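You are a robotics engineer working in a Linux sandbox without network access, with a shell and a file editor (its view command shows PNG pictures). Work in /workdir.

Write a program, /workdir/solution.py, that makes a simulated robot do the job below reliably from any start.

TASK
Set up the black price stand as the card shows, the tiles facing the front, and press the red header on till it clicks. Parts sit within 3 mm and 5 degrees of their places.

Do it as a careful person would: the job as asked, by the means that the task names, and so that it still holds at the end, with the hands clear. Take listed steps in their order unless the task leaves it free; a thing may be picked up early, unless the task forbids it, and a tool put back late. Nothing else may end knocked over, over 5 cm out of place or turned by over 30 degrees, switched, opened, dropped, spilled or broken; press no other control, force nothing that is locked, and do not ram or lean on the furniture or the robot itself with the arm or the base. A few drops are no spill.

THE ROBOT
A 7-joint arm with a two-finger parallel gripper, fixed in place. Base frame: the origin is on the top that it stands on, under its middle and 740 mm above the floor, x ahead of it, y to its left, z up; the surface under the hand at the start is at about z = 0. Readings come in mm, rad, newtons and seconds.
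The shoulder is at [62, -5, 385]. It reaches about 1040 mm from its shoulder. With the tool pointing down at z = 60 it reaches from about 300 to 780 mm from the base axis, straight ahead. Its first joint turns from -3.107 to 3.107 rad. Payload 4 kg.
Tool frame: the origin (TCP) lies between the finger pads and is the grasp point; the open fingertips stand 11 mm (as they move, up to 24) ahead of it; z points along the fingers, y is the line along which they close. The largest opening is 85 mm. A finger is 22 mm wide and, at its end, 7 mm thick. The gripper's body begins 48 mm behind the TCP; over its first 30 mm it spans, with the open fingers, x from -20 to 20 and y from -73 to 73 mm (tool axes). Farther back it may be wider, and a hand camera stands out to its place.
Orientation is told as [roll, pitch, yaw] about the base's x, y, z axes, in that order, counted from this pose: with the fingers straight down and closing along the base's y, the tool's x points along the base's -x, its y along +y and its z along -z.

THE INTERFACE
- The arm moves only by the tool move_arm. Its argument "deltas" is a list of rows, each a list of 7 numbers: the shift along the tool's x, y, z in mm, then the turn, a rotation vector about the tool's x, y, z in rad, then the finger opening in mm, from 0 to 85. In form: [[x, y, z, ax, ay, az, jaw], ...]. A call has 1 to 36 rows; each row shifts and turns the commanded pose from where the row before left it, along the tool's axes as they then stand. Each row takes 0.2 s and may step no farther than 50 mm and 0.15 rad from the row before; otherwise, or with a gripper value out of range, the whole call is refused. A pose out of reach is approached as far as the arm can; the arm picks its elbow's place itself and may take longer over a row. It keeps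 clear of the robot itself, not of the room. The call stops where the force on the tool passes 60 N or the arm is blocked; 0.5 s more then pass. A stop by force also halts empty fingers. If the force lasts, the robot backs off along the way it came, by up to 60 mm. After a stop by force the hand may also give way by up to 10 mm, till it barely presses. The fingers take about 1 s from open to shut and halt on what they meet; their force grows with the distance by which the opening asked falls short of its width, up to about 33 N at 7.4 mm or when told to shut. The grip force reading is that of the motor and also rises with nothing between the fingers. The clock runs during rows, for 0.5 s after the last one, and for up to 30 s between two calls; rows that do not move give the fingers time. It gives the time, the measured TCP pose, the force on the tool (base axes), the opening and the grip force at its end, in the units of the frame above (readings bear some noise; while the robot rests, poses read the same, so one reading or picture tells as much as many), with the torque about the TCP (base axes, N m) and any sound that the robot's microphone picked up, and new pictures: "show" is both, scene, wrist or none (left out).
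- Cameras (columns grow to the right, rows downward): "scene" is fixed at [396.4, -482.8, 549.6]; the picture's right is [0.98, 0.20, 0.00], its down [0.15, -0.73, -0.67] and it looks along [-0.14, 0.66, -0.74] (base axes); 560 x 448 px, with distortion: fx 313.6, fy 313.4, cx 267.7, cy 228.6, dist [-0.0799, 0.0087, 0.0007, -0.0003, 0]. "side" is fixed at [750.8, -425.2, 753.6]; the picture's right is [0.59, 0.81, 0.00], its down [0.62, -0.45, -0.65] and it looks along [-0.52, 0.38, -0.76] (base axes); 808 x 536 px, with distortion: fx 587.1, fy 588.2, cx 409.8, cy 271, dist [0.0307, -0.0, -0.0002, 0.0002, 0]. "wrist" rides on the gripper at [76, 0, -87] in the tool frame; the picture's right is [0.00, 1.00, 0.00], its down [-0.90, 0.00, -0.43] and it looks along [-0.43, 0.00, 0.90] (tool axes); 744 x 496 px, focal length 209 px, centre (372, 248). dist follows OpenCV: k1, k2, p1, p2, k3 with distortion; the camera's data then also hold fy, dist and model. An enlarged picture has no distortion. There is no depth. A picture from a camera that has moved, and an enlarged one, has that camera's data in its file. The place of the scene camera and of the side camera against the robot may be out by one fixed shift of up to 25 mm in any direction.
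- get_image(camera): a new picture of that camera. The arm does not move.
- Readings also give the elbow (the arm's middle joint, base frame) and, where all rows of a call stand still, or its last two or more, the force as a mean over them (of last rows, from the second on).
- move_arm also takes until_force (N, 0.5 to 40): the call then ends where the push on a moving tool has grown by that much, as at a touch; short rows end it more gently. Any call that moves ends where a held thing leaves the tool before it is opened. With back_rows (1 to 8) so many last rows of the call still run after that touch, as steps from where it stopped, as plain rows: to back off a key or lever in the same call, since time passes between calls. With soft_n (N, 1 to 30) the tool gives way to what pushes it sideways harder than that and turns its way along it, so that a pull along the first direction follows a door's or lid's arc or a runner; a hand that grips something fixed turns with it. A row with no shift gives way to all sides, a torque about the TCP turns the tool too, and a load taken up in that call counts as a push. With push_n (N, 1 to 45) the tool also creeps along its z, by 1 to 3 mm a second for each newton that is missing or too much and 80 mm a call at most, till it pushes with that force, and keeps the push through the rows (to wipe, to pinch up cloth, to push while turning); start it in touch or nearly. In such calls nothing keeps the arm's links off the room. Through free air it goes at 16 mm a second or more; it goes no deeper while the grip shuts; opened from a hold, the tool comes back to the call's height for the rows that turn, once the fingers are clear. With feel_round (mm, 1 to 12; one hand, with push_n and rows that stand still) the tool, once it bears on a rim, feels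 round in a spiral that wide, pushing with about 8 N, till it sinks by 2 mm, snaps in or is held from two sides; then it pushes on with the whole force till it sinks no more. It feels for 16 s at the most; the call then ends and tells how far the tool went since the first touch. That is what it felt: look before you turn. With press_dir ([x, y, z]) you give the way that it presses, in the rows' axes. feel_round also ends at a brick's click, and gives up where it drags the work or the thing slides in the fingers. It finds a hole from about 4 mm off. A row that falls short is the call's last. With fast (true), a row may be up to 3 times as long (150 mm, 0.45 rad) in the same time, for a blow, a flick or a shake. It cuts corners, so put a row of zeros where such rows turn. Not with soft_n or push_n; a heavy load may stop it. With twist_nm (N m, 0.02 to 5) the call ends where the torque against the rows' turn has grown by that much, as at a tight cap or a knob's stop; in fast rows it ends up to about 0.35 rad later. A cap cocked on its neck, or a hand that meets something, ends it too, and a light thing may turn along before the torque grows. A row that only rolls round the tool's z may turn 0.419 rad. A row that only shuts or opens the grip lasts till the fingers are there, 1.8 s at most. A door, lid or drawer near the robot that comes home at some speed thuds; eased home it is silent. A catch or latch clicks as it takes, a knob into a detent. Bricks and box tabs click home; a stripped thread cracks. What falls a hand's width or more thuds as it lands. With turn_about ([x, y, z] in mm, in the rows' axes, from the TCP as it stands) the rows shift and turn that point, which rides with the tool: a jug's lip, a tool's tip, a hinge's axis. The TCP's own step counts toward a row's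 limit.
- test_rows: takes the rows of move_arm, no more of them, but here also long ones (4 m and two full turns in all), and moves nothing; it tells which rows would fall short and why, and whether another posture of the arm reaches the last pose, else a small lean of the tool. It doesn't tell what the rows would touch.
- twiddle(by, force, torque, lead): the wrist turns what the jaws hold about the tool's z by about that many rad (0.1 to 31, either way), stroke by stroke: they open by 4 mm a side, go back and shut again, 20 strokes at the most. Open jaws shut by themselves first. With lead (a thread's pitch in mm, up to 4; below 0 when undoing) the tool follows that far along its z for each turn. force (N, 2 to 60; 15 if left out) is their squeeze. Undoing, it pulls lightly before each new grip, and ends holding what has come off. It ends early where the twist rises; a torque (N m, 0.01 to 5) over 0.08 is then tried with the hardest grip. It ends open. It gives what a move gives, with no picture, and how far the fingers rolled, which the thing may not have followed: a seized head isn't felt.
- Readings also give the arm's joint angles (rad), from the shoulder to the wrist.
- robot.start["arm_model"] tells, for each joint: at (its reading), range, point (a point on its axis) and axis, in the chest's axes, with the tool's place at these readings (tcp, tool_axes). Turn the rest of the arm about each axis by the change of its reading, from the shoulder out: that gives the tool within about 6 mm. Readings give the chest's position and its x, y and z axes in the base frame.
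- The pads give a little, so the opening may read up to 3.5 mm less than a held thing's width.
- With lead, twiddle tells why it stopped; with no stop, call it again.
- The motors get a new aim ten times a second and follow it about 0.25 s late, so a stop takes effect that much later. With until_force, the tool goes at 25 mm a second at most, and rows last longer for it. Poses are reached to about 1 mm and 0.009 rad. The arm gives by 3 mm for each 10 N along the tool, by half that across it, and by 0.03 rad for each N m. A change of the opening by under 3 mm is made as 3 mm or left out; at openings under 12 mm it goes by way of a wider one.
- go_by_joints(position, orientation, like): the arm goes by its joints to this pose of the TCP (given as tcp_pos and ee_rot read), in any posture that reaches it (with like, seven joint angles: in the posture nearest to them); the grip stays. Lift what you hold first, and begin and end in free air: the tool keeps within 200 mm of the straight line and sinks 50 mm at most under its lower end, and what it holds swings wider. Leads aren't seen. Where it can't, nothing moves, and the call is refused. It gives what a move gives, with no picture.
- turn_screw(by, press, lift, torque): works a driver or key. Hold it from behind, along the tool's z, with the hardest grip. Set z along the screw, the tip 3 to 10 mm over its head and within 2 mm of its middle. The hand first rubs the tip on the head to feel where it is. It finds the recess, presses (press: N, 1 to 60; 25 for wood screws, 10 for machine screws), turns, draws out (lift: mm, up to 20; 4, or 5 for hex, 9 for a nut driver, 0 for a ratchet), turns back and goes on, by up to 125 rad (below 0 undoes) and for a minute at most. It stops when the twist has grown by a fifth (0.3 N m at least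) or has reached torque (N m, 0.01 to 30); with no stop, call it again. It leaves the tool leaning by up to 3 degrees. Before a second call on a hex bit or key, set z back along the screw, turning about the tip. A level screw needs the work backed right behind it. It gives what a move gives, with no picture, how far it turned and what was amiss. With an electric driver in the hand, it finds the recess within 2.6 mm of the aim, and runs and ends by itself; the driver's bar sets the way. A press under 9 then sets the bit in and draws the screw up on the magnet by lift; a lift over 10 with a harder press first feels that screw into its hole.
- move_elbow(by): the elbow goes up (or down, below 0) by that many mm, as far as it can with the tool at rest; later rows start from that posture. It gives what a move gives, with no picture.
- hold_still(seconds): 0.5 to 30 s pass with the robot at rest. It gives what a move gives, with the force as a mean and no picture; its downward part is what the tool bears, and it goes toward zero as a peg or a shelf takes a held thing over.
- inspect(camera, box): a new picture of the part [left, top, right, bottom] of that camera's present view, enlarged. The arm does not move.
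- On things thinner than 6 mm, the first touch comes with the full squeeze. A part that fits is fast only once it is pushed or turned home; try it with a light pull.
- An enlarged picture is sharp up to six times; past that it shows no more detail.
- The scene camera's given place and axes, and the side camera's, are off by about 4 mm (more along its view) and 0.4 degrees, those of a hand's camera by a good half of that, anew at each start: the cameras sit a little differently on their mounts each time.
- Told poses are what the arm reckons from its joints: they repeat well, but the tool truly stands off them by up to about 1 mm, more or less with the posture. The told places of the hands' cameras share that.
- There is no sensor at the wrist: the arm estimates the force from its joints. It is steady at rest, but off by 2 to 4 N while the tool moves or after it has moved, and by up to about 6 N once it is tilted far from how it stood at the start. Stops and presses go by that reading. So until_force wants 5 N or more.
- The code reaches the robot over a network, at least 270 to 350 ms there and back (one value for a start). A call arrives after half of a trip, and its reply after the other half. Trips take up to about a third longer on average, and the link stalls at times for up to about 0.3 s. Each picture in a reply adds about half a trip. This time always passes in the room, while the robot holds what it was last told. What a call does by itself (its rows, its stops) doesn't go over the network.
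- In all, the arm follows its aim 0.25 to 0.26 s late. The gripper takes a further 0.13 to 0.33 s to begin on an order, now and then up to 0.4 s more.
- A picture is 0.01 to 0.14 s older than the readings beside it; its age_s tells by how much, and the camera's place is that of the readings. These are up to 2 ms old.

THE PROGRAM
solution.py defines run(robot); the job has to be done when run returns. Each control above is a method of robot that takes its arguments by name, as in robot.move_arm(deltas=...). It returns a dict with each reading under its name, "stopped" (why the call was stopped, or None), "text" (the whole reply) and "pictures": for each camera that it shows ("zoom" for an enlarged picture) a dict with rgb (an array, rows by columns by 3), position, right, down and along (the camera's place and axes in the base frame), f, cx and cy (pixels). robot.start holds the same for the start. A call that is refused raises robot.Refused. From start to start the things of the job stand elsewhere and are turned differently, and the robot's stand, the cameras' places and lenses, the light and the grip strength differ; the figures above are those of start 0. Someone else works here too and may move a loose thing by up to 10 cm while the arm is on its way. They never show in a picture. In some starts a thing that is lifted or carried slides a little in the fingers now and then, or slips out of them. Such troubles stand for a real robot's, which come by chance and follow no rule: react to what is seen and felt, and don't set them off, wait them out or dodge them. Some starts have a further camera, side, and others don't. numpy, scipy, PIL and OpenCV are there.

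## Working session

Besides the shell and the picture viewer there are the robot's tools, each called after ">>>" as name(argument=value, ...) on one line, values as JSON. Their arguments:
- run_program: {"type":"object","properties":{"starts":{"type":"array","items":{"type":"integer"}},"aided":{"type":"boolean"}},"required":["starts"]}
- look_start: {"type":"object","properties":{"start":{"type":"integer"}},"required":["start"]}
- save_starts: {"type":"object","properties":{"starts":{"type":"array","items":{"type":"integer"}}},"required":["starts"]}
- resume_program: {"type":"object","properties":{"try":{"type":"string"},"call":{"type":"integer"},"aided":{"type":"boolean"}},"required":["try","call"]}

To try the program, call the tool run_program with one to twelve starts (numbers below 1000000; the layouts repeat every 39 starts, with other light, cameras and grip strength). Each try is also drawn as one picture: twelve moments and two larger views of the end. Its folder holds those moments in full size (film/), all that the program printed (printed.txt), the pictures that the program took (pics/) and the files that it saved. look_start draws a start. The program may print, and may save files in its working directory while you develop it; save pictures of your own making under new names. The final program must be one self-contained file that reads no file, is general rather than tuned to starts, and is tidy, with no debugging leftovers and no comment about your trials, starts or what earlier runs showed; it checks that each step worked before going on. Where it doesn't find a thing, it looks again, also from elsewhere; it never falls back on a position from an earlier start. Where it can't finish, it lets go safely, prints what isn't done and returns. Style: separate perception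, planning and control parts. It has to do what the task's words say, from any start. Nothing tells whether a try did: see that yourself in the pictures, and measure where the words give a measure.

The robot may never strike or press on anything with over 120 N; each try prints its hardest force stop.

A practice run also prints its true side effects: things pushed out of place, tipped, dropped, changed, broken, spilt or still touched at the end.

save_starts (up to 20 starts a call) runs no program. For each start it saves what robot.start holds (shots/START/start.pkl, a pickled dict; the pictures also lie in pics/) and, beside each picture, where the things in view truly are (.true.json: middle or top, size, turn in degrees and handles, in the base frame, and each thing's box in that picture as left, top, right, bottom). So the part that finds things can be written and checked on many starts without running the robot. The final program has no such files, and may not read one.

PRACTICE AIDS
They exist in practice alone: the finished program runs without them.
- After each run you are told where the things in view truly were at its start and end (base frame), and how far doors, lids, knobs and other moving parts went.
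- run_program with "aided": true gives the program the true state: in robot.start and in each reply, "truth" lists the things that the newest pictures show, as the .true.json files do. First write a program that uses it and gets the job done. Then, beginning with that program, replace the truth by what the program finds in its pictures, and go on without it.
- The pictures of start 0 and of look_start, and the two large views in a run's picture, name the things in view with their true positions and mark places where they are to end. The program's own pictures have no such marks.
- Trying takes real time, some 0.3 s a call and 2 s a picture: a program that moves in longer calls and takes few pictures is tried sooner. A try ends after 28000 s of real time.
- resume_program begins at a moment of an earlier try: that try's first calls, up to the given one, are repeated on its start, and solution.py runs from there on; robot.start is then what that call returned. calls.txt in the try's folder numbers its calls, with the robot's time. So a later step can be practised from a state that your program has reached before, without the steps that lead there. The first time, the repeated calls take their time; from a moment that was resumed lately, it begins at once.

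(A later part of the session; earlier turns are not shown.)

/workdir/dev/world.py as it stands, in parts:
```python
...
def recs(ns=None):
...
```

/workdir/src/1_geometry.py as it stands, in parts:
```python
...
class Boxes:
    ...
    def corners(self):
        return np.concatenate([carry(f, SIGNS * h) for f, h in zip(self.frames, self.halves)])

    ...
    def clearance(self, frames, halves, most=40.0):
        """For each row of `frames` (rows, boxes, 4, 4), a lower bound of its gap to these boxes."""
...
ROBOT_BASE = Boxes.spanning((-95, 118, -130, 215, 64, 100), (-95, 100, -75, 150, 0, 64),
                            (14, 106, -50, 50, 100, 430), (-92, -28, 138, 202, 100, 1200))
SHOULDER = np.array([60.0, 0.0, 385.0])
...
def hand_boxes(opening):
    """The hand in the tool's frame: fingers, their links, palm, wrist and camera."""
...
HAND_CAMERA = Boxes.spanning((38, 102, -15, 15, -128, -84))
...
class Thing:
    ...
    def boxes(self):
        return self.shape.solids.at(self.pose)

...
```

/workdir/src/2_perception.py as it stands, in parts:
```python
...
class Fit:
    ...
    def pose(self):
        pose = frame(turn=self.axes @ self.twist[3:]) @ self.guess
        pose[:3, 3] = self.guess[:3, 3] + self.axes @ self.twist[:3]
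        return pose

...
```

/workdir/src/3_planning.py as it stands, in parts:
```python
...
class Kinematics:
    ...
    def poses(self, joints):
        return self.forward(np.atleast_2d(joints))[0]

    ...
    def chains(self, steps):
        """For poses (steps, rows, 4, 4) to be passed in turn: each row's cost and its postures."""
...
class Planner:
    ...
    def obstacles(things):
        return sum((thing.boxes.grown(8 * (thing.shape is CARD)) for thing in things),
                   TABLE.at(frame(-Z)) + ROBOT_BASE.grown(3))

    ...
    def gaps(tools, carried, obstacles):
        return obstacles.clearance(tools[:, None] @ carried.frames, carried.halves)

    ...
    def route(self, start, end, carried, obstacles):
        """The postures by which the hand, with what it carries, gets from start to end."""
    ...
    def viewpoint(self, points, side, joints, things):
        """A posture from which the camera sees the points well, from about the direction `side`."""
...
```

View /workdir/tmp/a.png

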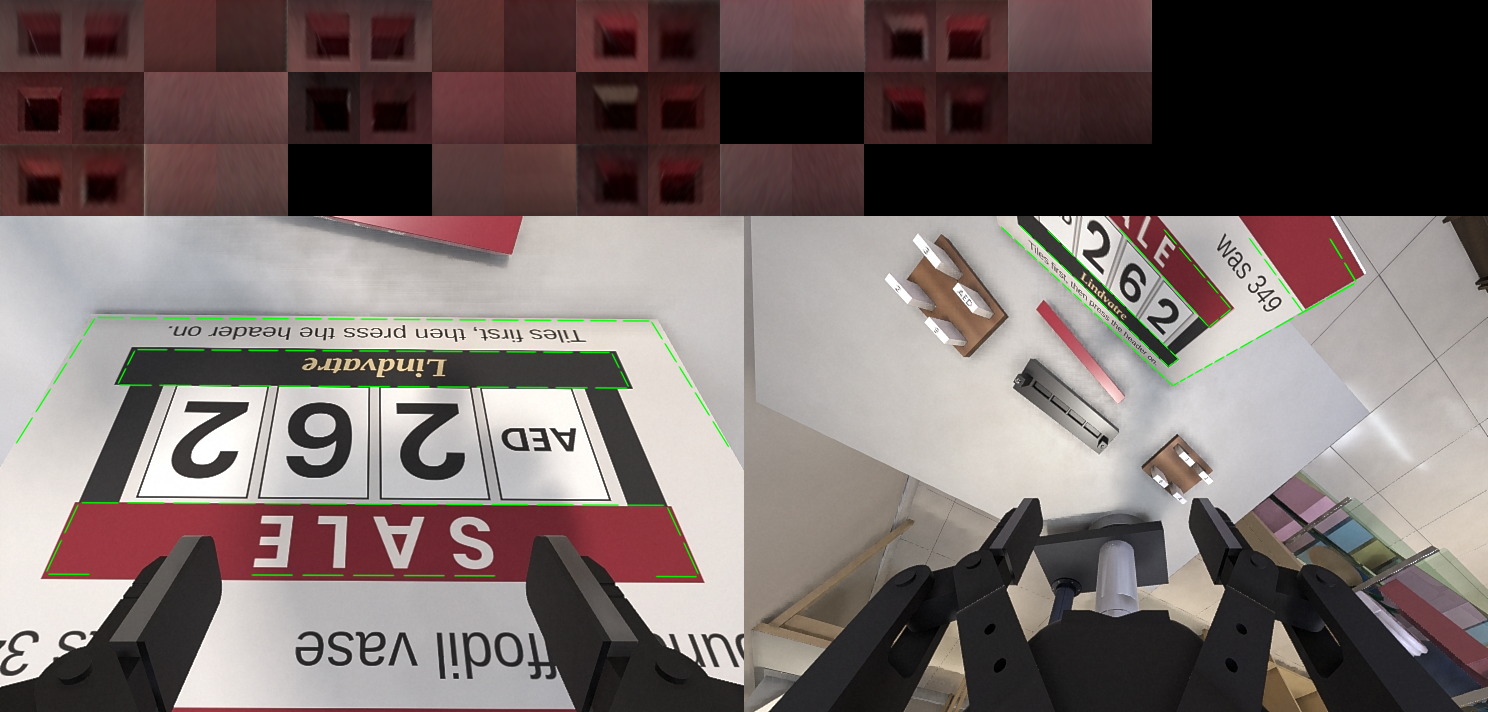

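```bash
cd /workdir/dev; cat > t11.py <<'EOF'
from world import *
rows=[]
for n,lens,V,W,st in recs():
    P=Planner(st,lens); things=[W[k] for k in ('stand','A','B','header','card')]
    hand=hand_boxes(85)+HAND_CAMERA
    for k in V:
        if k!='over':
            T=V[k][0].tool; rows.append((P.gaps(T[None],hand,ROBOT_BASE)[0],ROBOT_BASE.clearance(T[None,None]@hand.frames,hand.halves,200.)[0],n,k,T[:3,3],np.linalg.norm(T[:3,3]-310*T[:3,2]-SHOULDER)))
    for h in 'AB':
        if h+'-1' not in V:
            th=W[h]; pts=th.boxes.corners(); pts=np.vstack([pts,pts+51*Z])
            prev={'A':'stand1','B':'card-1'}[h]; q0=P.kinematics.chains(V[prev][0].tool[None,None])[1][0,0]
            q=P.viewpoint(pts,-th.pose[:3,1],q0,things); T=P.kinematics.poses(q)[0]
            print(n,h,'from',q0,'to',q,T[:3,3],T[:3,0],'gap',ROBOT_BASE.clearance(T[None,None]@hand.frames,hand.halves,200.))
            print('   ',np.array(P.route(q0,q,hand,P.obstacles(things))))
for r in sorted(rows,key=lambda r:r[1])[:8]: print(r[1:])
print()
for r in sorted(rows,key=lambda r:r[-1])[:5]: print(r[1:])
EOF
python3 t11.py; grep -n "go_by\|refus" ../runs/010_start5/calls.txt | head -12
```

```text
5 A from [ 0.54  0.48 -0.    2.05 -0.    0.61 -0.35] to [ 1.49  0.19 -0.    2.19  0.    0.76 -2.66] [ 82.58 294.34 260.  ] [ 0.39 -0.92  0.  ] gap [61.86]
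    [[ 1.49  0.19 -0.    2.19  0.    0.76 -2.66]]
16 B from [-0.96  0.53 -0.    1.65  0.    0.97  2.6 ] to [-0.76 -0.17 -0.    2.24  0.    1.07  2.6 ] [ 210.02 -141.92  340.  ] [-0.26  0.97  0.  ] gap [45.]
    [[-0.76 -0.17 -0.    2.24  0.    1.07  2.6 ]]
17 B from [-0.96  0.64  0.    1.45  0.    1.06  2.4 ] to [-0.66 -0.18 -0.    2.24  0.    1.08  2.69] [ 220.84 -124.33  340.  ] [-0.44  0.9   0.  ] gap [45.]
    [[-0.66 -0.18 -0.    2.24  0.    1.08  2.69]]
26 B from [-0.06  0.56  0.    1.59  0.    0.99  2.54] to [-0.38 -0.17  0.    2.24  0.    1.07  2.58] [252.31 -75.36 340.  ] [-0.59  0.81  0.  ] gap [51.26]
    [[-0.38 -0.17  0.    2.24  0.    1.07  2.58]]
(np.float64(44.9668659178524), 11, 'B-1', array([ -50.85, -144.59,  339.69]), np.float64(321.73559082128105))
(np.float64(49.77849369998868), 15, 'B1', array([ 90.51, 298.68, 259.89]), np.float64(352.7394814360974))
(np.float64(52.21307295723543), 12, 'B-1', array([ 174.27, -198.04,  340.07]), np.float64(349.7716291437262))
(np.float64(55.71601731910444), 18, 'A-1', array([128.9 , 223.06, 339.93]), np.float64(353.0148385669771))
(np.float64(64.36636130956109), 20, 'B-1', array([134.8 , 244.  , 339.98]), np.float64(367.8233578132442))
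(np.float64(69.21574104411431), 1, 'B-1', array([ 232.23, -167.76,  340.37]), np.float64(357.85189574521297))
(np.float64(77.02461308914042), 32, 'B-1', array([192.23, 189.13, 340.24]), np.float64(351.8066604185217))
(np.float64(77.93006367456329), 0, 'B-1', array([-100.64, -186.18,  340.34]), np.float64(361.8213496546972))

(np.float64(44.9668659178524), 11, 'B-1', array([ -50.85, -144.59,  339.69]), np.float64(321.73559082128105))
(np.float64(167.92996780678592), 30, 'A1', array([ 364.65, -110.03,  189.77]), np.float64(343.84970330715237))
(np.float64(173.89687268104888), 5, 'stand-1', array([383.33,  23.66, 189.97]), np.float64(343.95433141504697))
(np.float64(175.58353481351702), 9, 'B1', array([385.42, -14.95, 190.17]), np.float64(344.26964484380693))
(np.float64(131.70659841336138), 25, 'header-1', array([ 302.56, -218.52,  189.68]), np.float64(345.3447385748557))
2:2 5.0 s go_by_joints
4:4 12.7 s go_by_joints
6:6 20.4 s go_by_joints
8:8 26.8 s go_by_joints
10:10 35.1 s go_by_joints
12:12 37.8 s go_by_joints
13:13 40.7 s go_by_joints
15:15 42.8 s go_by_joints
16:16 51.7 s go_by_joints
17:17 53.0 s go_by_joints
19:19 59.7 s go_by_joints
21:21 72.0 s go_by_joints
```

```bash
cd /workdir && ls -la . src dev && cat build.sh && cat src/1_geometry.py
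```

```text
.:
total 104
drwxr-xr-x 10 agent agent  4096 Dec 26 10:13 .
drwxr-xr-x 22 root  root   4096 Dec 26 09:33 ..
drwxr-xr-x  2 agent agent  4096 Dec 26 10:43 __pycache__
-rwxr-xr-x  1 agent agent   219 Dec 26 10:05 build.sh
drwxr-xr-x  2 agent agent  4096 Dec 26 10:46 dev
-rw-r--r--  1 agent agent   881 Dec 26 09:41 mont.py
drwxr-xr-x  2 agent agent  4096 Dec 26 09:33 pics
drwxr-xr-x 46 agent agent  4096 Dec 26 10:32 runs
drwxr-xr-x 40 agent agent  4096 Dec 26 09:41 shots
-rw-r--r--  1 agent agent 51955 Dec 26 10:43 solution.py
drwxr-xr-x  2 agent agent  4096 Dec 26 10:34 src
drwxr-xr-x  3 agent agent  4096 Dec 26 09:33 start0
drwxr-xr-x  2 agent agent  4096 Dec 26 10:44 tmp

dev:
total 92
drwxr-xr-x  2 agent agent 4096 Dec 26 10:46 .
drwxr-xr-x 10 agent agent 4096 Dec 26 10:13 ..
-rw-r--r--  1 agent agent 2306 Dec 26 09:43 base.py
-rw-r--r--  1 agent agent 2932 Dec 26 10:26 collect.py
-rw-r--r--  1 agent agent  600 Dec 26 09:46 ex.py
-rw-r--r--  1 agent agent 1670 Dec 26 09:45 kin.py
-rw-r--r--  1 agent agent  642 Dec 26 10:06 layouts.py
-rw-r--r--  1 agent agent 5702 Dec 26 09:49 meas.py
-rw-r--r--  1 agent agent    1 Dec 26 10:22 recorder.py
-rw-r--r--  1 agent agent  318 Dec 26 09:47 show.py
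-rw-r--r--  1 agent agent 1433 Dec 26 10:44 t10.py
-rw-r--r--  1 agent agent 1053 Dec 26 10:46 t11.py
-rw-r--r--  1 agent agent  823 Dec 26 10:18 t2.py
-rw-r--r--  1 agent agent  668 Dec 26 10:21 t3.py
-rw-r--r--  1 agent agent  843 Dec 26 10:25 t4.py
-rw-r--r--  1 agent agent  520 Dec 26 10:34 t5.py
-rw-r--r--  1 agent agent 1281 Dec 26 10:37 t6.py
-rw-r--r--  1 agent agent  230 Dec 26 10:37 t7.py
-rw-r--r--  1 agent agent 1118 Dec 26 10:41 t8.py
-rw-r--r--  1 agent agent 1378 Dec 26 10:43 t9.py
-rw-r--r--  1 agent agent 1939 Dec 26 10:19 t_plan.py
-rw-r--r--  1 agent agent 3453 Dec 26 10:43 world.py

src:
total 68
drwxr-xr-x  2 agent agent  4096 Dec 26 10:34 .
drwxr-xr-x 10 agent agent  4096 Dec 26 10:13 ..
-rw-r--r--  1 agent agent 10810 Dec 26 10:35 1_geometry.py
-rw-r--r--  1 agent agent 21290 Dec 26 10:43 2_perception.py
-rw-r--r--  1 agent agent 16652 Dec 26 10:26 3_planning.py
-rw-r--r--  1 agent agent  3203 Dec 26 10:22 4_control.py
#!/bin/bash
cd /workdir
cat src/[0-9]_*.py > solution.py
if [ -n "$1" ]; then cat dev/recorder.py >> solution.py; fi
if [ -n "$2" ]; then cat $2 >> solution.py; fi
python3 -m py_compile solution.py && wc -l solution.py
"""Set up the price stand as the card shows and press the red header on.

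The program has five parts: geometry (frames, boxes, the things' shapes), perception (finding,
measuring and reading things in pictures), planning (postures, routes, viewpoints, grasps),
control (the arm's calls) and the job itself. Lengths are in mm, angles in rad, and a pose is a
4 x 4 matrix in the robot's base frame.
"""
import itertools
from dataclasses import dataclass, field

import cv2
import numpy as np
from scipy.spatial.transform import Rotation

# ======================================================================================
# Geometry
# ======================================================================================

X, Y, Z = np.eye(3)
inverse = np.linalg.inv
POINTING_DOWN = np.diag([-1.0, 1.0, -1.0, 1.0])
SIGNS = np.array(list(itertools.product((-1.0, 1.0), repeat=3)))


class Trouble(Exception):
    """A step that did not work."""


def frame(origin=(0, 0, 0), turn=(0, 0, 0)):
    pose = np.eye(4)
    pose[:3, :3] = Rotation.from_rotvec(turn).as_matrix()
    pose[:3, 3] = origin
    return pose


def frame_of_axes(origin, x, y, z):
    pose = np.eye(4)
    pose[:3] = np.column_stack([x, y, z, origin])
    return pose


def level(x, y, yaw, z=0.0):
    return frame((x, y, z), yaw * Z)


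def raised(pose, height):
    return frame(height * Z) @ pose


def carry(pose, points):
    return points @ pose[:3, :3].T + pose[:3, 3]


def unit(vectors):
    return vectors / np.maximum(np.linalg.norm(vectors, axis=-1, keepdims=True), 1e-9)


def apart(a, b):
    """The distance and the angle between two poses."""
    turn = Rotation.from_matrix(a[:3, :3].T @ b[:3, :3])
    return np.linalg.norm(a[:3, 3] - b[:3, 3]), turn.magnitude()


def ramp(value, zero, one):
    return np.clip((value - zero) / (one - zero), 0.0, 1.0)


HALF_TURN = frame(turn=np.pi * Z)


class Boxes:
    """A set of oriented boxes, for collisions and for lines of sight."""

    def __init__(self, frames=(), halves=()):
        self.frames = np.reshape(frames, (-1, 4, 4))
        self.halves = np.reshape(halves, (-1, 3))

    @classmethod
    def spanning(cls, *spans):
        """Boxes along the axes, each given as (x0, x1, y0, y1, z0, z1)."""
        spans = np.reshape(spans, (-1, 3, 2)).astype(float)
        return cls([frame(span.mean(1)) for span in spans], np.ptp(spans, axis=2) / 2)

    @classmethod
    def bar(cls, start, end, across, half_across, half_thick):
        """A bar from start to end whose width lies along the direction `across`."""
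        start, end = np.asarray(start, float), np.asarray(end, float)
        z = unit(end - start)
        x = unit(across - z * (across @ z))
        pose = frame_of_axes((start + end) / 2, x, np.cross(z, x), z)
        return cls([pose], [half_across, half_thick, np.linalg.norm(end - start) / 2 + half_thick])

    def __add__(self, other):
        return Boxes(np.concatenate([self.frames, other.frames]),
                     np.concatenate([self.halves, other.halves]))

    def at(self, pose):
        return Boxes(pose @ self.frames, self.halves)

    def grown(self, by):
        return Boxes(self.frames, self.halves + by)

    def corners(self):
        return np.concatenate([carry(f, SIGNS * h) for f, h in zip(self.frames, self.halves)])

    def hide(self, points, eyes):
        """Whether a box lies between each point and its eye."""
        hidden = np.zeros(np.broadcast_shapes(points.shape, np.shape(eyes))[:-1], bool)
        for back, half in zip(inverse(self.frames), self.halves):
            start = carry(back, points)
            way = carry(back, eyes) - start
            way = np.where(np.abs(way) < 1e-6, 1e-6, way)
            one, two = (-half - start) / way, (half - start) / way
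            enter, leave = np.minimum(one, two).max(-1), np.maximum(one, two).min(-1)
            hidden |= np.maximum(enter, 0) < np.minimum(leave, 1)
        return hidden

    def clearance(self, frames, halves, most=40.0):
        """For each row of `frames` (rows, boxes, 4, 4), a lower bound of its gap to these boxes."""
        rows, count = frames.shape[:2]
        gaps = np.full(rows, most)
        frames, halves = frames.reshape(-1, 4, 4), np.tile(halves, (rows, 1))
        radii = np.linalg.norm(halves, axis=1)
        for back, half in zip(inverse(self.frames), self.halves):
            centres = carry(back, frames[:, :3, 3])
            near = np.flatnonzero((np.abs(centres) - half).max(1) - radii < most)
            axes = (back[:3, :3] @ frames[near, :3, :3]).transpose(0, 2, 1)
            own = np.broadcast_to(np.eye(3), axes.shape)
            crossed = np.cross(axes[:, :, None], own[:, None]).reshape(-1, 9, 3)
            ways = unit(np.concatenate([own, axes, crossed], axis=1))
            spread = np.abs(ways @ axes.transpose(0, 2, 1)) @ halves[near, :, None]
            gap = np.abs(ways @ centres[near, :, None]) - spread
            gap = gap[..., 0] - np.abs(ways) @ half
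            gap[np.linalg.norm(ways, axis=2) < 0.5] = -np.inf
            np.minimum.at(gaps, near // count, gap.max(1))
        return gaps


def box_edges(boxes):
    """Each edge as (start, end, normal of one face, normal of the other)."""
    edges = []
    for pose, half in zip(boxes.frames, boxes.halves):
        axes = pose[:3, :3].T
        for k, i, j in itertools.product(range(3), (-1, 1), (-1, 1)):
            a, b = (k + 1) % 3, (k + 2) % 3
            middle = pose[:3, 3] + i * half[a] * axes[a] + j * half[b] * axes[b]
            reach = half[k] * axes[k]
            edges.append((middle - reach, middle + reach, i * axes[a], j * axes[b]))
    return edges


def drawn_edges(plane, x0, x1, y0, y1):
    """The sides of a rectangle in the x-y plane of the pose `plane`."""
    ring = carry(plane, np.array([(x0, y0, 0), (x1, y0, 0), (x1, y1, 0), (x0, y1, 0)], float))
    return [(ring[i - 1], ring[i], plane[:3, 2], plane[:3, 2]) for i in range(4)]


@dataclass(eq=False)
class Shape:
    """A thing's solid boxes, and its edges as short pieces of five points with two face normals."""
    solids: Boxes
    pieces: np.ndarray
    faces: np.ndarray

    @classmethod
    def of(cls, solids, edges=None, piece=12.0):
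        pieces, faces = [], []
        for start, end, one, two in box_edges(solids) if edges is None else edges:
            length = np.linalg.norm(end - start)
            count = max(2, round(length / piece))
            steps = np.linspace(1.5, length - 1.5, 5 * count)[:, None]
            pieces += list((start + steps * unit(end - start)).reshape(count, 5, 3))
            faces += [(one, two)] * count
        return cls(solids, np.array(pieces), np.array(faces))

    def with_parts(self, parts):
        """This shape and others, given as (shape, pose), as one."""
        parts = [(self, np.eye(4)), *parts]
        return Shape(sum((shape.solids.at(pose) for shape, pose in parts), Boxes()),
                     np.concatenate([carry(pose, shape.pieces) for shape, pose in parts]),
                     np.concatenate([shape.faces @ pose[:3, :3].T for shape, pose in parts]))


# Every thing has its length along x and shows its front towards -y. Tiles and the header have
# their origin in their middle; the stand, the holders and the card have it under their middle.

TILE = Shape.of(Boxes.spanning((-20, 20, -7, 7, -30, 30)), piece=8.0)
TILE_FACE = frame((0, -7, 4), np.pi / 2 * X)
TILE_TOP = frame(30 * Z)

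HEADER = Shape.of(Boxes.spanning((-114, 114, -11, 11, -18, 18)))
HEADER_FACE = frame(-11 * Y, np.pi / 2 * X)
HEADER_UNDERSIDE = frame(-18 * Z, np.pi * X)

STAND_TOP, POST_X, PEG_TOP = 28.0, 104.0, 84.0
SLOTS = [frame((x, 0, 43)) for x in (-69, -23, 23, 69)]
HEADER_SEAT = frame(92 * Z)
STAND_FRONT = frame((0, -37.5, 14), np.pi / 2 * X)
STAND_BODY = Boxes.spanning((-120, 120, -37.5, 37.5, 0, STAND_TOP),
                            (-112, -96, -10, 10, STAND_TOP, 74), (96, 112, -10, 10, STAND_TOP, 74))
STAND_PEGS = Boxes.spanning((-108, -100, -4, 4, 74, PEG_TOP), (100, 108, -4, 4, 74, PEG_TOP))
STAND = Shape.of(STAND_BODY + STAND_PEGS, box_edges(STAND_BODY) + [
    edge for slot in SLOTS
    for edge in drawn_edges(frame((slot[0, 3], 0, STAND_TOP)), -21.8, 21.8, -8.8, 8.8)])

HOLDER_TOP = 18.0
HOLDER = Shape.of(Boxes.spanning((-70, 70, -62.5, 62.5, 0, HOLDER_TOP)))
POCKETS = [frame((x, y, 39)) for x in (-36, 36) for y in (-40, 40)]
FULL_HOLDER = HOLDER.with_parts((TILE, pocket) for pocket in POCKETS)

CARD_FACE = frame(-92 * Y, np.radians(62) * X)
CARD_SHEET, CARD_TITLE = (-210, 210, 0, 300), (-210, 210, 258, 300)
CARD_BANNER, CARD_PLINTH = (-157, 157, 163, 203), (-168, 168, 37, 73)
CARD_CELLS = [CARD_FACE @ frame((x, 117, 0)) for x in (-97.5, -32.5, 32.5, 97.5)]
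CARD = Shape.of(Boxes.spanning(CARD_SHEET + (-4, 0)).at(CARD_FACE)
             + Boxes.spanning((-170, 170, 0, 97, 0, 170), (-210, 210, -80, 97, 0, 5)),
             [edge for area in (CARD_SHEET, CARD_TITLE, CARD_BANNER, CARD_PLINTH)
              for edge in drawn_edges(CARD_FACE, *area)], piece=25.0)

TABLE = Boxes.spanning((-2000, 2000, -2000, 2000, -100, 0))
ROBOT_BASE = Boxes.spanning((-95, 118, -130, 215, 64, 100), (-95, 100, -75, 150, 0, 64),
                            (14, 106, -50, 50, 100, 430), (-92, -28, 138, 202, 100, 1200))
SHOULDER = np.array([60.0, 0.0, 385.0])


def fingertip(opening):
    """How far the fingertips stand ahead of the TCP; the fingers swing on links of 57 mm."""
    return np.sqrt(57.4 ** 2 - (opening / 2 - 5.5) ** 2) - 32.9


def hand_boxes(opening):
    """The hand in the tool's frame: fingers, their links, palm, wrist and camera."""
    gap, tip = opening / 2, fingertip(opening)
    crank = (0, 57 + opening / 17, -64 - opening / 4)
    finger = (Boxes.spanning((-11, 11, gap, gap + 7, tip - 38, tip),
                             (-8, 8, gap + 7, gap + 14, tip - 45, tip - 3),
                             (-15, 15, gap + 1, gap + 24, tip - 54, tip - 38))
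              + Boxes.bar((0, gap + 25.7, tip - 51), crank, X, 14, 7)
              + Boxes.bar((0, gap + 7.7, tip - 44.5), (0, 13.2, -77.5), X, 19.5, 6))
    return finger + finger.at(HALF_TURN) + Boxes.spanning(
        (-20, 20, -22, 22, -66, -48), (-20, 20, -62, 62, -95, -64), (-38, 38, -38, 38, -140, -88),
        (-57, -37, -15, 15, -122, -86), (-45, 45, -45, 45, -350, -140), (40, 90, -52, 52, -175, -135))


HAND_CAMERA = Boxes.spanning((38, 102, -15, 15, -128, -84))


@dataclass(eq=False)
class Thing:
    name: str
    shape: Shape
    pose: np.ndarray
    carrier: "Thing" = None
    glyphs: list = field(default_factory=list)

    @property
    def boxes(self):
        return self.shape.solids.at(self.pose)

    @property
    def place(self):
        return self.pose[:3, 3]


def boxes_of(things):
    return sum((thing.boxes for thing in things), Boxes())
```

```bash
cd /workdir && cat src/2_perception.py
```

```text
# ======================================================================================
# Perception
# ======================================================================================

def sample(image, pixels):
    """The image at pixel positions (rows, columns, 2)."""
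    maps = np.clip(pixels - 0.5, -1e4, 1e4).astype(np.float32)
    return cv2.remap(image, maps, None, cv2.INTER_LINEAR, borderMode=cv2.BORDER_REPLICATE)


def camera_pose(picture):
    return frame_of_axes(*(picture[key] for key in ("position", "right", "down", "along")))


class Lens:
    """The wrist camera: its field of view, its told mount and the mount as calibrated."""

    def __init__(self, picture, tool):
        self.f, self.centre = picture["f"], np.array([picture["cx"], picture["cy"]])
        self.size = np.array(picture["rgb"].shape[1::-1])
        self.told = inverse(tool) @ camera_pose(picture)
        self.correct(np.zeros(6))

    def correct(self, twist):
        self.twist, self.mount = twist, self.told @ frame(twist[:3], twist[3:])

    def pixels(self, in_tool):
        local = carry(inverse(self.mount), in_tool)
        return self.centre + self.f * local[..., :2] / np.maximum(local[..., 2:], 1e-3)

    def shows(self, in_tool, hand, border=12):
        pixels = self.pixels(in_tool)
        inside = ((pixels > border) & (pixels < self.size - border)).all(-1)
        return inside & ~hand.hide(in_tool, self.mount[:3, 3])


class View:
    """A picture of the wrist camera, whole or enlarged."""

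    def __init__(self, picture, lens, opening):
        self.rgb = picture["rgb"].astype(np.float32)
        self.tones = np.sqrt(cv2.GaussianBlur(self.rgb, (0, 0), 0.6))
        self.f, self.centre = picture["f"], np.array([picture["cx"], picture["cy"]])
        self.size = np.array(self.rgb.shape[1::-1])
        self.lens, self.tool = lens, camera_pose(picture) @ inverse(lens.told)
        self.hand = hand_boxes(opening).at(self.tool)

    @property
    def camera(self):
        return self.tool @ self.lens.mount

    @property
    def eye(self):
        return self.camera[:3, 3]

    def local(self, points):
        local = carry(inverse(self.camera), points)
        local[..., 2] = np.maximum(local[..., 2], 1e-3)
        return local

    def pixels(self, points):
        local = self.local(points)
        return self.centre + self.f * local[..., :2] / local[..., 2:]

    def shows(self, points, blockers, hand_margin=2.0):
        pixels = self.pixels(points)
        inside = ((pixels > 2) & (pixels < self.size - 2)).all(-1)
        return inside & ~(blockers + self.hand.grown(hand_margin)).hide(points, self.eye)

    def flatten(self, plane, half_x, half_y, step=0.25):
        """The picture of a rectangle in the x-y plane of `plane`, as seen squarely."""
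        xs, ys = np.meshgrid(np.arange(-half_x, half_x, step), np.arange(half_y, -half_y, -step))
        return sample(self.rgb, self.pixels(carry(plane, np.dstack([xs, ys, 0 * xs]))))

    def sharpness(self, plane, half_x, half_y, blockers):
        """Pixels per mm, the worse way, with which such a rectangle is seen; 0 if it is not."""
        grid = itertools.product(np.linspace(-half_x, half_x, 5), (-half_y, 0, half_y), [1.0])
        if not self.shows(carry(plane, np.array(list(grid))), blockers).all():
            return 0.0
        middle = plane[:3, 3]
        facing = unit(self.eye - middle) @ plane[:3, 2]
        return max(facing, 0.0) * self.f / np.linalg.norm(self.eye - middle)


# ---- Coarse search: colours and outlines, laid out on level planes -------------------

def colour_maps(view, blockers):
    """How red, wooden, dark and plain each pixel is, and whether it shows the table's things."""
    width, height = view.size
    columns, rows = np.meshgrid(np.arange(2, width, 4), np.arange(2, height, 4))
    rays = np.dstack([(np.dstack([columns, rows]) - view.centre) / view.f, np.ones(rows.shape)])
    rays = rays @ view.camera[:3, :3].T
    ground = view.eye + rays * (view.eye[2] / np.maximum(-rays[..., 2:], 0.05))
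    free = ~(blockers + view.hand.grown(2)).hide(ground, view.eye)
    coarse = view.rgb[2::4, 2::4][free | (free.sum() < 50)]
    low, high = np.percentile(coarse.sum(1), [45, 85])
    white = np.median(coarse[(coarse.sum(1) >= low) & (coarse.sum(1) <= high)], axis=0)
    r, g, b = np.moveaxis((view.rgb + 6) / (white + 6), 2, 0)
    redness, yellowness = (r - g) / r, (g - b) / r
    warmth = yellowness / np.maximum(redness, 0.05)
    red = ramp(redness, 0.14, 0.3) * ramp(warmth, 0.3, 0.15)
    wood = ramp(redness, 0.08, 0.16) * ramp(redness, 0.6, 0.5) * ramp(warmth, 0.1, 0.3)
    dark = ramp(np.maximum(r, g), 0.85, 0.5) * ramp(redness, 0.2, 0.1)
    plain = 1 - np.maximum.reduce([red, wood, dark])
    free = cv2.erode(cv2.resize(free.astype(np.float32), (width, height)), np.ones((3, 3)))
    return np.dstack([red, wood, dark, plain]).astype(np.float32) * 2 - 1, free


RED, WOOD, DARK, PLAIN, SIDE_X, SIDE_Y = range(6)


def patch(kind, weight, xs, ys, plane):
    """Probes (x, y, z, kind, weight) on a grid in the x-y plane of `plane`."""
    points = carry(plane, np.array(list(itertools.product(xs, ys, [0.0]))))
    return [(*point, kind, weight / len(points)) for point in points]


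def top_probes(half_x, half_y, z, kind, margin, rows=(-0.65, 0.65)):
    """A level top of one colour: its inside, its outline and the other colour round it."""
    plane, xs, ys = frame(z * Z), np.linspace(-half_x, half_x, 10), np.linspace(-half_y, half_y, 4)
    share = half_x / (half_x + half_y)
    return (patch(kind, 0.35, 0.92 * xs, half_y * np.array(rows), plane)
            + patch(kind, -0.1, 0.8 * xs[::3], (-half_y - margin, half_y + margin), plane)
            + patch(kind, -0.1, (-half_x - margin, half_x + margin), 0.6 * ys[::3], plane)
            + patch(SIDE_Y, 0.3 * share + 0.075, 0.9 * xs, (-half_y, half_y), plane)
            + patch(SIDE_X, 0.375 - 0.3 * share, (-half_x, half_x), 0.7 * ys, plane))


STAND_PROBES = (top_probes(120, 37.5, STAND_TOP, DARK, 25)
                + patch(DARK, 0.15, (-POST_X, -69, -23, 23, 69, POST_X), [0], frame(STAND_TOP * Z))
                + patch(SIDE_Y, 0.15, (-69, -23, 23, 69), (-8, 8), frame(STAND_TOP * Z)))
HOLDER_PROBES = (top_probes(70, 62.5, HOLDER_TOP, WOOD, 20, rows=[0])
                 + patch(WOOD, 0.15, (-64, 0, 64), (-55, 55), frame(HOLDER_TOP * Z))
                 + patch(PLAIN, 0.2, (-50, -22, 22, 50), (-40, 40), frame(69 * Z))
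                 + patch(SIDE_Y, 0.3, (-48, -24, 24, 48), (-47, -33, 33, 47), frame(69 * Z)))
UPRIGHT, LYING = frame(18 * Z), frame(11 * Z, np.pi / 2 * X)
HEADER_PROBES = top_probes(114, 11, 36, RED, 40), top_probes(114, 18, 22, RED, 30)
CARD_PROBES = (patch(RED, 0.2, np.linspace(-190, 190, 9), [268], CARD_FACE)
               + patch(PLAIN, 0.1, np.linspace(-190, 190, 7), [215], CARD_FACE)
               + patch(RED, 0.25, (-145, -120, -95, 95, 120, 145), [183], CARD_FACE)
               + patch(PLAIN, 0.15, (-190, 190), (55, 183), CARD_FACE)
               + patch(DARK, 0.25, (-155, -120, -85, 85, 120, 155), [55], CARD_FACE)
               + patch(PLAIN, 0.05, np.linspace(-190, 190, 7), [8], CARD_FACE))


class Search:
    """Scores every place and yaw of a thing within a square of the table."""

    def __init__(self, views, middle, half, step, blockers):
        self.step, self.pad = step, int(np.ceil(240 / step))
        count = int(half / step) + self.pad
        self.xs, self.ys = (c + step * np.arange(-count, count + 1) for c in middle[:2])
        self.views = [(view, *colour_maps(view, blockers)) for view in views]
        self.layers = {}

    def layer(self, z):
        """At height z: the four colour maps, then the edge maps of twelve directions."""
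        if z not in self.layers:
            xs, ys = np.meshgrid(self.xs, self.ys)
            points = np.dstack([xs, ys, np.full(xs.shape, float(z))])
            total = np.zeros((16, *xs.shape), np.float32)
            weights = np.full(xs.shape, 0.1, np.float32)
            for view, colours, free in self.views:
                pixels = view.pixels(points)
                weight = sample(free, pixels) * ((pixels > 0) & (pixels < view.size)).all(-1)
                blur = 0.4 * self.step * view.f / (view.eye[2] - z + 1e-3)
                tones = sample(cv2.GaussianBlur(view.tones, (0, 0), np.clip(blur, 0.3, 5)), pixels)
                slope_x, slope_y = (cv2.Sobel(tones, -1, i, 1 - i, scale=0.25) for i in (1, 0))
                slopes = [np.linalg.norm(slope_x * np.float32(np.cos(a)) + slope_y * np.float32(np.sin(a)),
                                         axis=2) for a in np.arange(12) * np.pi / 12]
                sides = [np.maximum(s - t, 0) / (s + 0.7) for s, t in zip(slopes, np.roll(slopes, 6, 0))]
                total += weight * np.concatenate([np.moveaxis(sample(colours, pixels), 2, 0),
                                                  2 * np.array(sides) - 0.5])
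                weights += weight
            self.layers[z] = total / weights
        return self.layers[z]

    def peaks(self, probes, count, turn=np.pi):
        """The best (score, level pose) of the thing that the probes describe."""
        pad, size = self.pad, len(self.xs) - 2 * self.pad
        reach = max(np.hypot(probe[0], probe[1]) for probe in probes)
        yaws = np.linspace(0, turn, int(turn * reach / self.step / 1.2), endpoint=False)
        scores = np.zeros((len(yaws), size, size), np.float32)
        for score, yaw in zip(scores, yaws):
            cos, sin = np.cos(yaw), np.sin(yaw)
            for x, y, z, kind, weight in probes:
                if kind >= SIDE_X:
                    kind = SIDE_X + (round(yaw * 12 / np.pi) + 6 * (kind - SIDE_X)) % 12
                column = pad + round((x * cos - y * sin) / self.step)
                row = pad + round((x * sin + y * cos) / self.step)
                score += np.float32(weight) * self.layer(round(z))[kind, row:row + size, column:column + size]
        peaks = []
        for _ in range(count):
            k, row, column = np.unravel_index(scores.argmax(), scores.shape)
            peaks.append((scores[k, row, column], level(self.xs[column + pad], self.ys[row + pad], yaws[k])))
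            same = np.abs((yaws - yaws[k] + turn / 2) % turn - turn / 2) < 0.4
            near = int(0.2 * reach / self.step) + 1
            scores[same, max(row - near, 0):row + near + 1, max(column - near, 0):column + near + 1] = -9
        return peaks


# ---- Fine measurement: a shape's edges are drawn onto the edges in the pictures ------

ON_TABLE = np.array([20, 20, 0.05, 2e-4, 2e-4, 0.2])
ON_TABLE_AS_SEEN = np.array([20, 20, 1.0, 0.003, 0.003, 0.2])
MOUNT_SLACK = np.array([2.0, 2.0, 4.0, 0.004, 0.004, 0.004])
TRIES = np.vstack([np.zeros(6), np.random.default_rng(0).uniform(-1, 1, (4000, 6))])


class Fit:
    """One shape being measured. `slack` is how far its pose may differ from the guess, as three
    shifts and three turns about the axes of the pose `axes`."""

    def __init__(self, shape, pose, slack, blockers, axes=np.eye(4), hand_margin=2.0):
        self.shape, self.guess, self.slack = shape, pose, slack
        self.blockers, self.axes, self.hand_margin = blockers, axes[:3, :3], hand_margin
        self.twist, self.match, self.seen = np.zeros(6), 0.0, 0

    @property
    def pose(self):
        pose = frame(turn=self.axes @ self.twist[3:]) @ self.guess
        pose[:3, 3] = self.guess[:3, 3] + self.axes @ self.twist[:3]
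        return pose

    def visible_pieces(self, view):
        pose = self.pose
        pieces = carry(pose, self.shape.pieces)
        normals = self.shape.faces @ pose[:3, :3].T
        facing = (normals @ unit(view.eye - pieces[:, 2])[..., None])[..., 0].max(1) > 0.05
        blockers = self.blockers + self.shape.solids.at(pose).grown(-0.4)
        keep = facing & view.shows(pieces[:, ::2], blockers, self.hand_margin).all(1)
        keep &= np.linalg.norm(view.pixels(pieces[:, 4]) - view.pixels(pieces[:, 0]), axis=1) > 1.5
        return pieces[keep]

    def expected(self, ridges, slopes, span, reach):
        """Where on its profile each piece's edge lies if the shape is moved to meet most ridges."""
        radius = np.linalg.norm(self.shape.pieces[:, 2], axis=1).mean()
        tries = TRIES * np.minimum(1.5 * self.slack, 0.8 * reach / np.repeat([1, radius], 3))
        spots = 18 + np.round(slopes @ tries.T * (20 / span)[:, None]).astype(int)
        bumps = np.pad(cv2.GaussianBlur(ridges, (9, 1), 1.8), ((0, 0), (0, 1)))
        votes = np.take_along_axis(bumps, np.clip(spots, -1, 37), axis=1).sum(0)
        return spots[:, np.argmax(votes * (1 - 0.02 * (TRIES ** 2).sum(1)))]

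    def observe(self, view, reach):
        """For each visible piece of edge: how a twist of the shape and of the camera would shift
        it, how far off the picture's edge lies, that edge's strength and the size of a pixel."""
        pieces = self.visible_pieces(view)
        if len(pieces) == 0:
            return None
        middles, pixels, local = pieces[:, 2], view.pixels(pieces), view.local(pieces[:, 2])
        normals = unit(pixels[:, 4] - pixels[:, 0])[:, ::-1] * (-1, 1)
        ways = np.column_stack([normals, -(normals * local[:, :2]).sum(1) / local[:, 2]])
        by_camera = -np.hstack([ways, np.cross(local, ways)])
        ways = ways @ view.camera[:3, :3].T
        by_shape = np.hstack([ways @ self.axes, np.cross(middles - self.pose[:3, 3], ways) @ self.axes])

        pixel = local[:, 2] / view.f
        span = np.maximum(reach, 3 * pixel)
        offsets = (span / pixel)[:, None] * np.linspace(-1, 1, 41)
        spots = pixels[:, :, None] + (offsets[..., None] * normals[:, None])[:, None]
        profiles = sample(view.tones, spots.reshape(-1, 41, 2)).reshape(-1, 5, 41, 3).mean(1)
        steps = np.linalg.norm(profiles[:, 2:] - profiles[:, :-2], axis=2) * np.maximum(20 * pixel / span, 1)[:, None]
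        before, here, after = steps[:, :-2], steps[:, 1:-1], steps[:, 2:]
        ridges = here * ((here >= before) & (here > after))
        merits = ridges / (ridges + 1.5)
        centres, width = (self.expected(merits, by_shape, span, reach), 6) if reach > 3 else (np.array([18]), 18)
        best = np.arange(len(pieces)), (merits * np.exp(-((np.arange(37) - centres[:, None]) / width) ** 2)).argmax(1)
        between = (before - after)[best] / np.minimum(2 * (before + after - 2 * here)[best], -1e-6)
        return by_shape, by_camera, (best[1] - 18 + np.clip(between, -1, 1)) * span / 20, ridges[best], pixel


def align(fits, views, reaches=(6, 3, 1.5, 1), lens=None):
    """Refines the fits' poses together, and with `lens` the camera's mount as well. Afterwards
    a fit's `match` is the share of its visible edges that the pictures bear out."""
    slack = np.concatenate([fit.slack for fit in fits] + [MOUNT_SLACK if lens else np.full(6, 1e-9)])
    for reach in reaches:
        blocks = []
        for (k, fit), view in itertools.product(enumerate(fits), views):
            observed = fit.observe(view, reach)
            if observed is not None:
                by_shape, by_camera, *edges = observed
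                slopes = np.zeros((len(by_shape), len(slack)))
                slopes[:, 6 * k:6 * k + 6], slopes[:, -6:] = by_shape, by_camera
                blocks.append((slopes, *edges, np.full(len(slopes), k)))
        if not blocks:
            return
        slopes, found, strength, pixel, owner = (np.concatenate(column) for column in zip(*blocks))
        twist = np.concatenate([fit.twist for fit in fits] + [lens.twist if lens else np.zeros(6)])
        noise, step = np.hypot(0.5 * pixel, 0.3), np.zeros(len(slack))
        for width in (2.0, 0.5, 0.25, 0.15, 0.15):
            miss = (found - slopes @ step) / np.maximum(width * reach, noise)
            weights = ramp(strength, 0.15, 1.0) / (1 + miss ** 2) / noise ** 2
            normal = slopes.T @ (weights[:, None] * slopes) + np.diag(slack ** -2.0)
            step = np.linalg.solve(normal, slopes.T @ (weights * found) - twist / slack ** 2)
        borne_out = (strength > 0.3) & (np.abs(found - slopes @ step) < np.maximum(0.8, 0.8 * pixel))
        for k, fit in enumerate(fits):
            fit.twist = fit.twist + step[6 * k:6 * k + 6]
            fit.seen = int((owner == k).sum())
            fit.match = borne_out[owner == k].sum() / max(fit.seen, 8)
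        if lens:
            lens.correct(lens.twist + step[-6:])


def measure(shape, pose, slack, blockers, views, reaches=(6, 3, 1.5, 1), **options):
    fit = Fit(shape, pose, slack, blockers, **options)
    align([fit], views, reaches)
    return fit


# ---- Reading print -------------------------------------------------------------------

def ink_of(flat, stroke):
    """How much darker than the paper round it each pixel is, from 0 to 1."""
    grey = cv2.GaussianBlur(flat.mean(2), (0, 0), 1.0)
    paper = cv2.morphologyEx(grey, cv2.MORPH_CLOSE, np.ones((stroke, stroke), np.uint8))
    return 1 - grey / np.maximum(paper, 1)


def glyph_in(flat, stroke):
    """The dark sign on a flattened picture, as (scaled ink, aspect); None if that is blank."""
    ink = ink_of(flat, stroke)
    count, labels, stats, _ = cv2.connectedComponentsWithStats(
        (ink > max(0.2, 0.45 * np.percentile(ink, 99.5))).astype(np.uint8))
    height, width = ink.shape
    inner = [i for i, (x, y, w, h, area) in enumerate(stats)
             if i and area > 0.004 * ink.size and min(x, y, width - x - w, height - y - h) > 0]
    rows, columns = np.nonzero(np.isin(labels, inner))
    if len(rows) < 0.015 * ink.size:
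        return None
    sign = ink[rows.min():rows.max() + 1, columns.min():columns.max() + 1]
    scaled = cv2.GaussianBlur(cv2.resize(sign, (24, 24), interpolation=cv2.INTER_AREA), (0, 0), 0.9)
    return unit((scaled - scaled.mean()).ravel()), sign.shape[1] / sign.shape[0]


def likeness(one, two):
    return one[0] @ two[0] - 0.3 * abs(np.log(one[1] / two[1]))


def sharpest(views, plane, half_x, half_y, blockers):
    """The best flattened picture of a rectangle, or None if no view shows it well."""
    grades = [view.sharpness(plane, half_x, half_y, blockers) for view in views]
    if not grades or max(grades) < 0.55:
        return None
    return views[int(np.argmax(grades))].flatten(plane, half_x, half_y)


def read_card(card, views, blockers):
    """The signs that the card shows, from left to right; None for one that can't be read."""
    flats = [sharpest(views, card.pose @ cell, 28, 38, blockers) for cell in CARD_CELLS]
    return [None if flat is None else glyph_in(flat, 61) for flat in flats]


def read_tile(pose, views, blockers):
    """A tile's pose with its printed face as the front, and the signs read on its face and on its
    top. None if the views do not tell."""
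    sides = [pose, pose @ HALF_TURN]
    flats = [sharpest(views, side @ TILE_FACE, 18.5, 23, blockers) for side in sides]
    glyphs = [None if flat is None else glyph_in(flat, 41) for flat in flats]
    fronts = [i for i in (0, 1) if glyphs[i]] or [
        i for i in (0, 1) if flats[i] is None and flats[1 - i] is not None]
    if len(fronts) != 1:
        return None
    front = sides[fronts[0]]
    top = sharpest(views, front @ TILE_TOP, 19, 6.5, blockers)
    signs = [sign for sign in (glyphs[fronts[0]], None if top is None else glyph_in(top, 17)) if sign]
    return (front, signs) if signs else None


def lettering(flat):
    """How much bright print the middle of a flattened strip has, against its blank ends."""
    grey = cv2.GaussianBlur(flat[..., :2].mean(2), (0, 0), 1.5)
    ground = cv2.morphologyEx(grey, cv2.MORPH_OPEN, np.ones((1, 61), np.uint8))
    bright = (grey - ground) / (ground + 20)
    left, one, two, right = np.array_split(bright, 4, axis=1)
    return np.percentile([one, two], 92) - np.percentile([left, right], 92)


def stand_front(pose, views, blockers):
    """The stand's pose with its lettered side as the front; None if the views do not tell."""
    sides = [pose, pose @ HALF_TURN]
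    flats = [sharpest(views, side @ STAND_FRONT, 80, 8, blockers) for side in sides]
    marks = [None if flat is None else lettering(flat) for flat in flats]
    for i in (0, 1):
        mine, other = marks[i], marks[1 - i]
        if mine is not None and mine > 0.15 + (other or 0):
            return sides[i]
        if mine is None and other is not None and other < 0.06:
            return sides[i]
    return None


def header_upright(pose, views, blockers):
    """The header's pose with its two holes in the underside; None if the views do not tell."""
    sides, depths = [pose, pose @ frame(turn=np.pi * X)], []
    for side in sides:
        holes = [sharpest(views, side @ HEADER_UNDERSIDE @ frame(x * X), 9, 9, blockers)
                 for x in (-POST_X, POST_X)]
        reds = [cv2.GaussianBlur(flat[..., 0], (0, 0), 3) for flat in holes if flat is not None]
        depths.append(np.mean([1 - red[24:48, 24:48].min() / np.median(red) for red in reds]) if reds else None)
    for i in (0, 1):
        mine, other = depths[i], depths[1 - i]
        if mine is not None and mine > 0.2 + (other or 0):
            return sides[i]
        if mine is None and other is not None and other < 0.12:
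            return sides[i]
    return None
```

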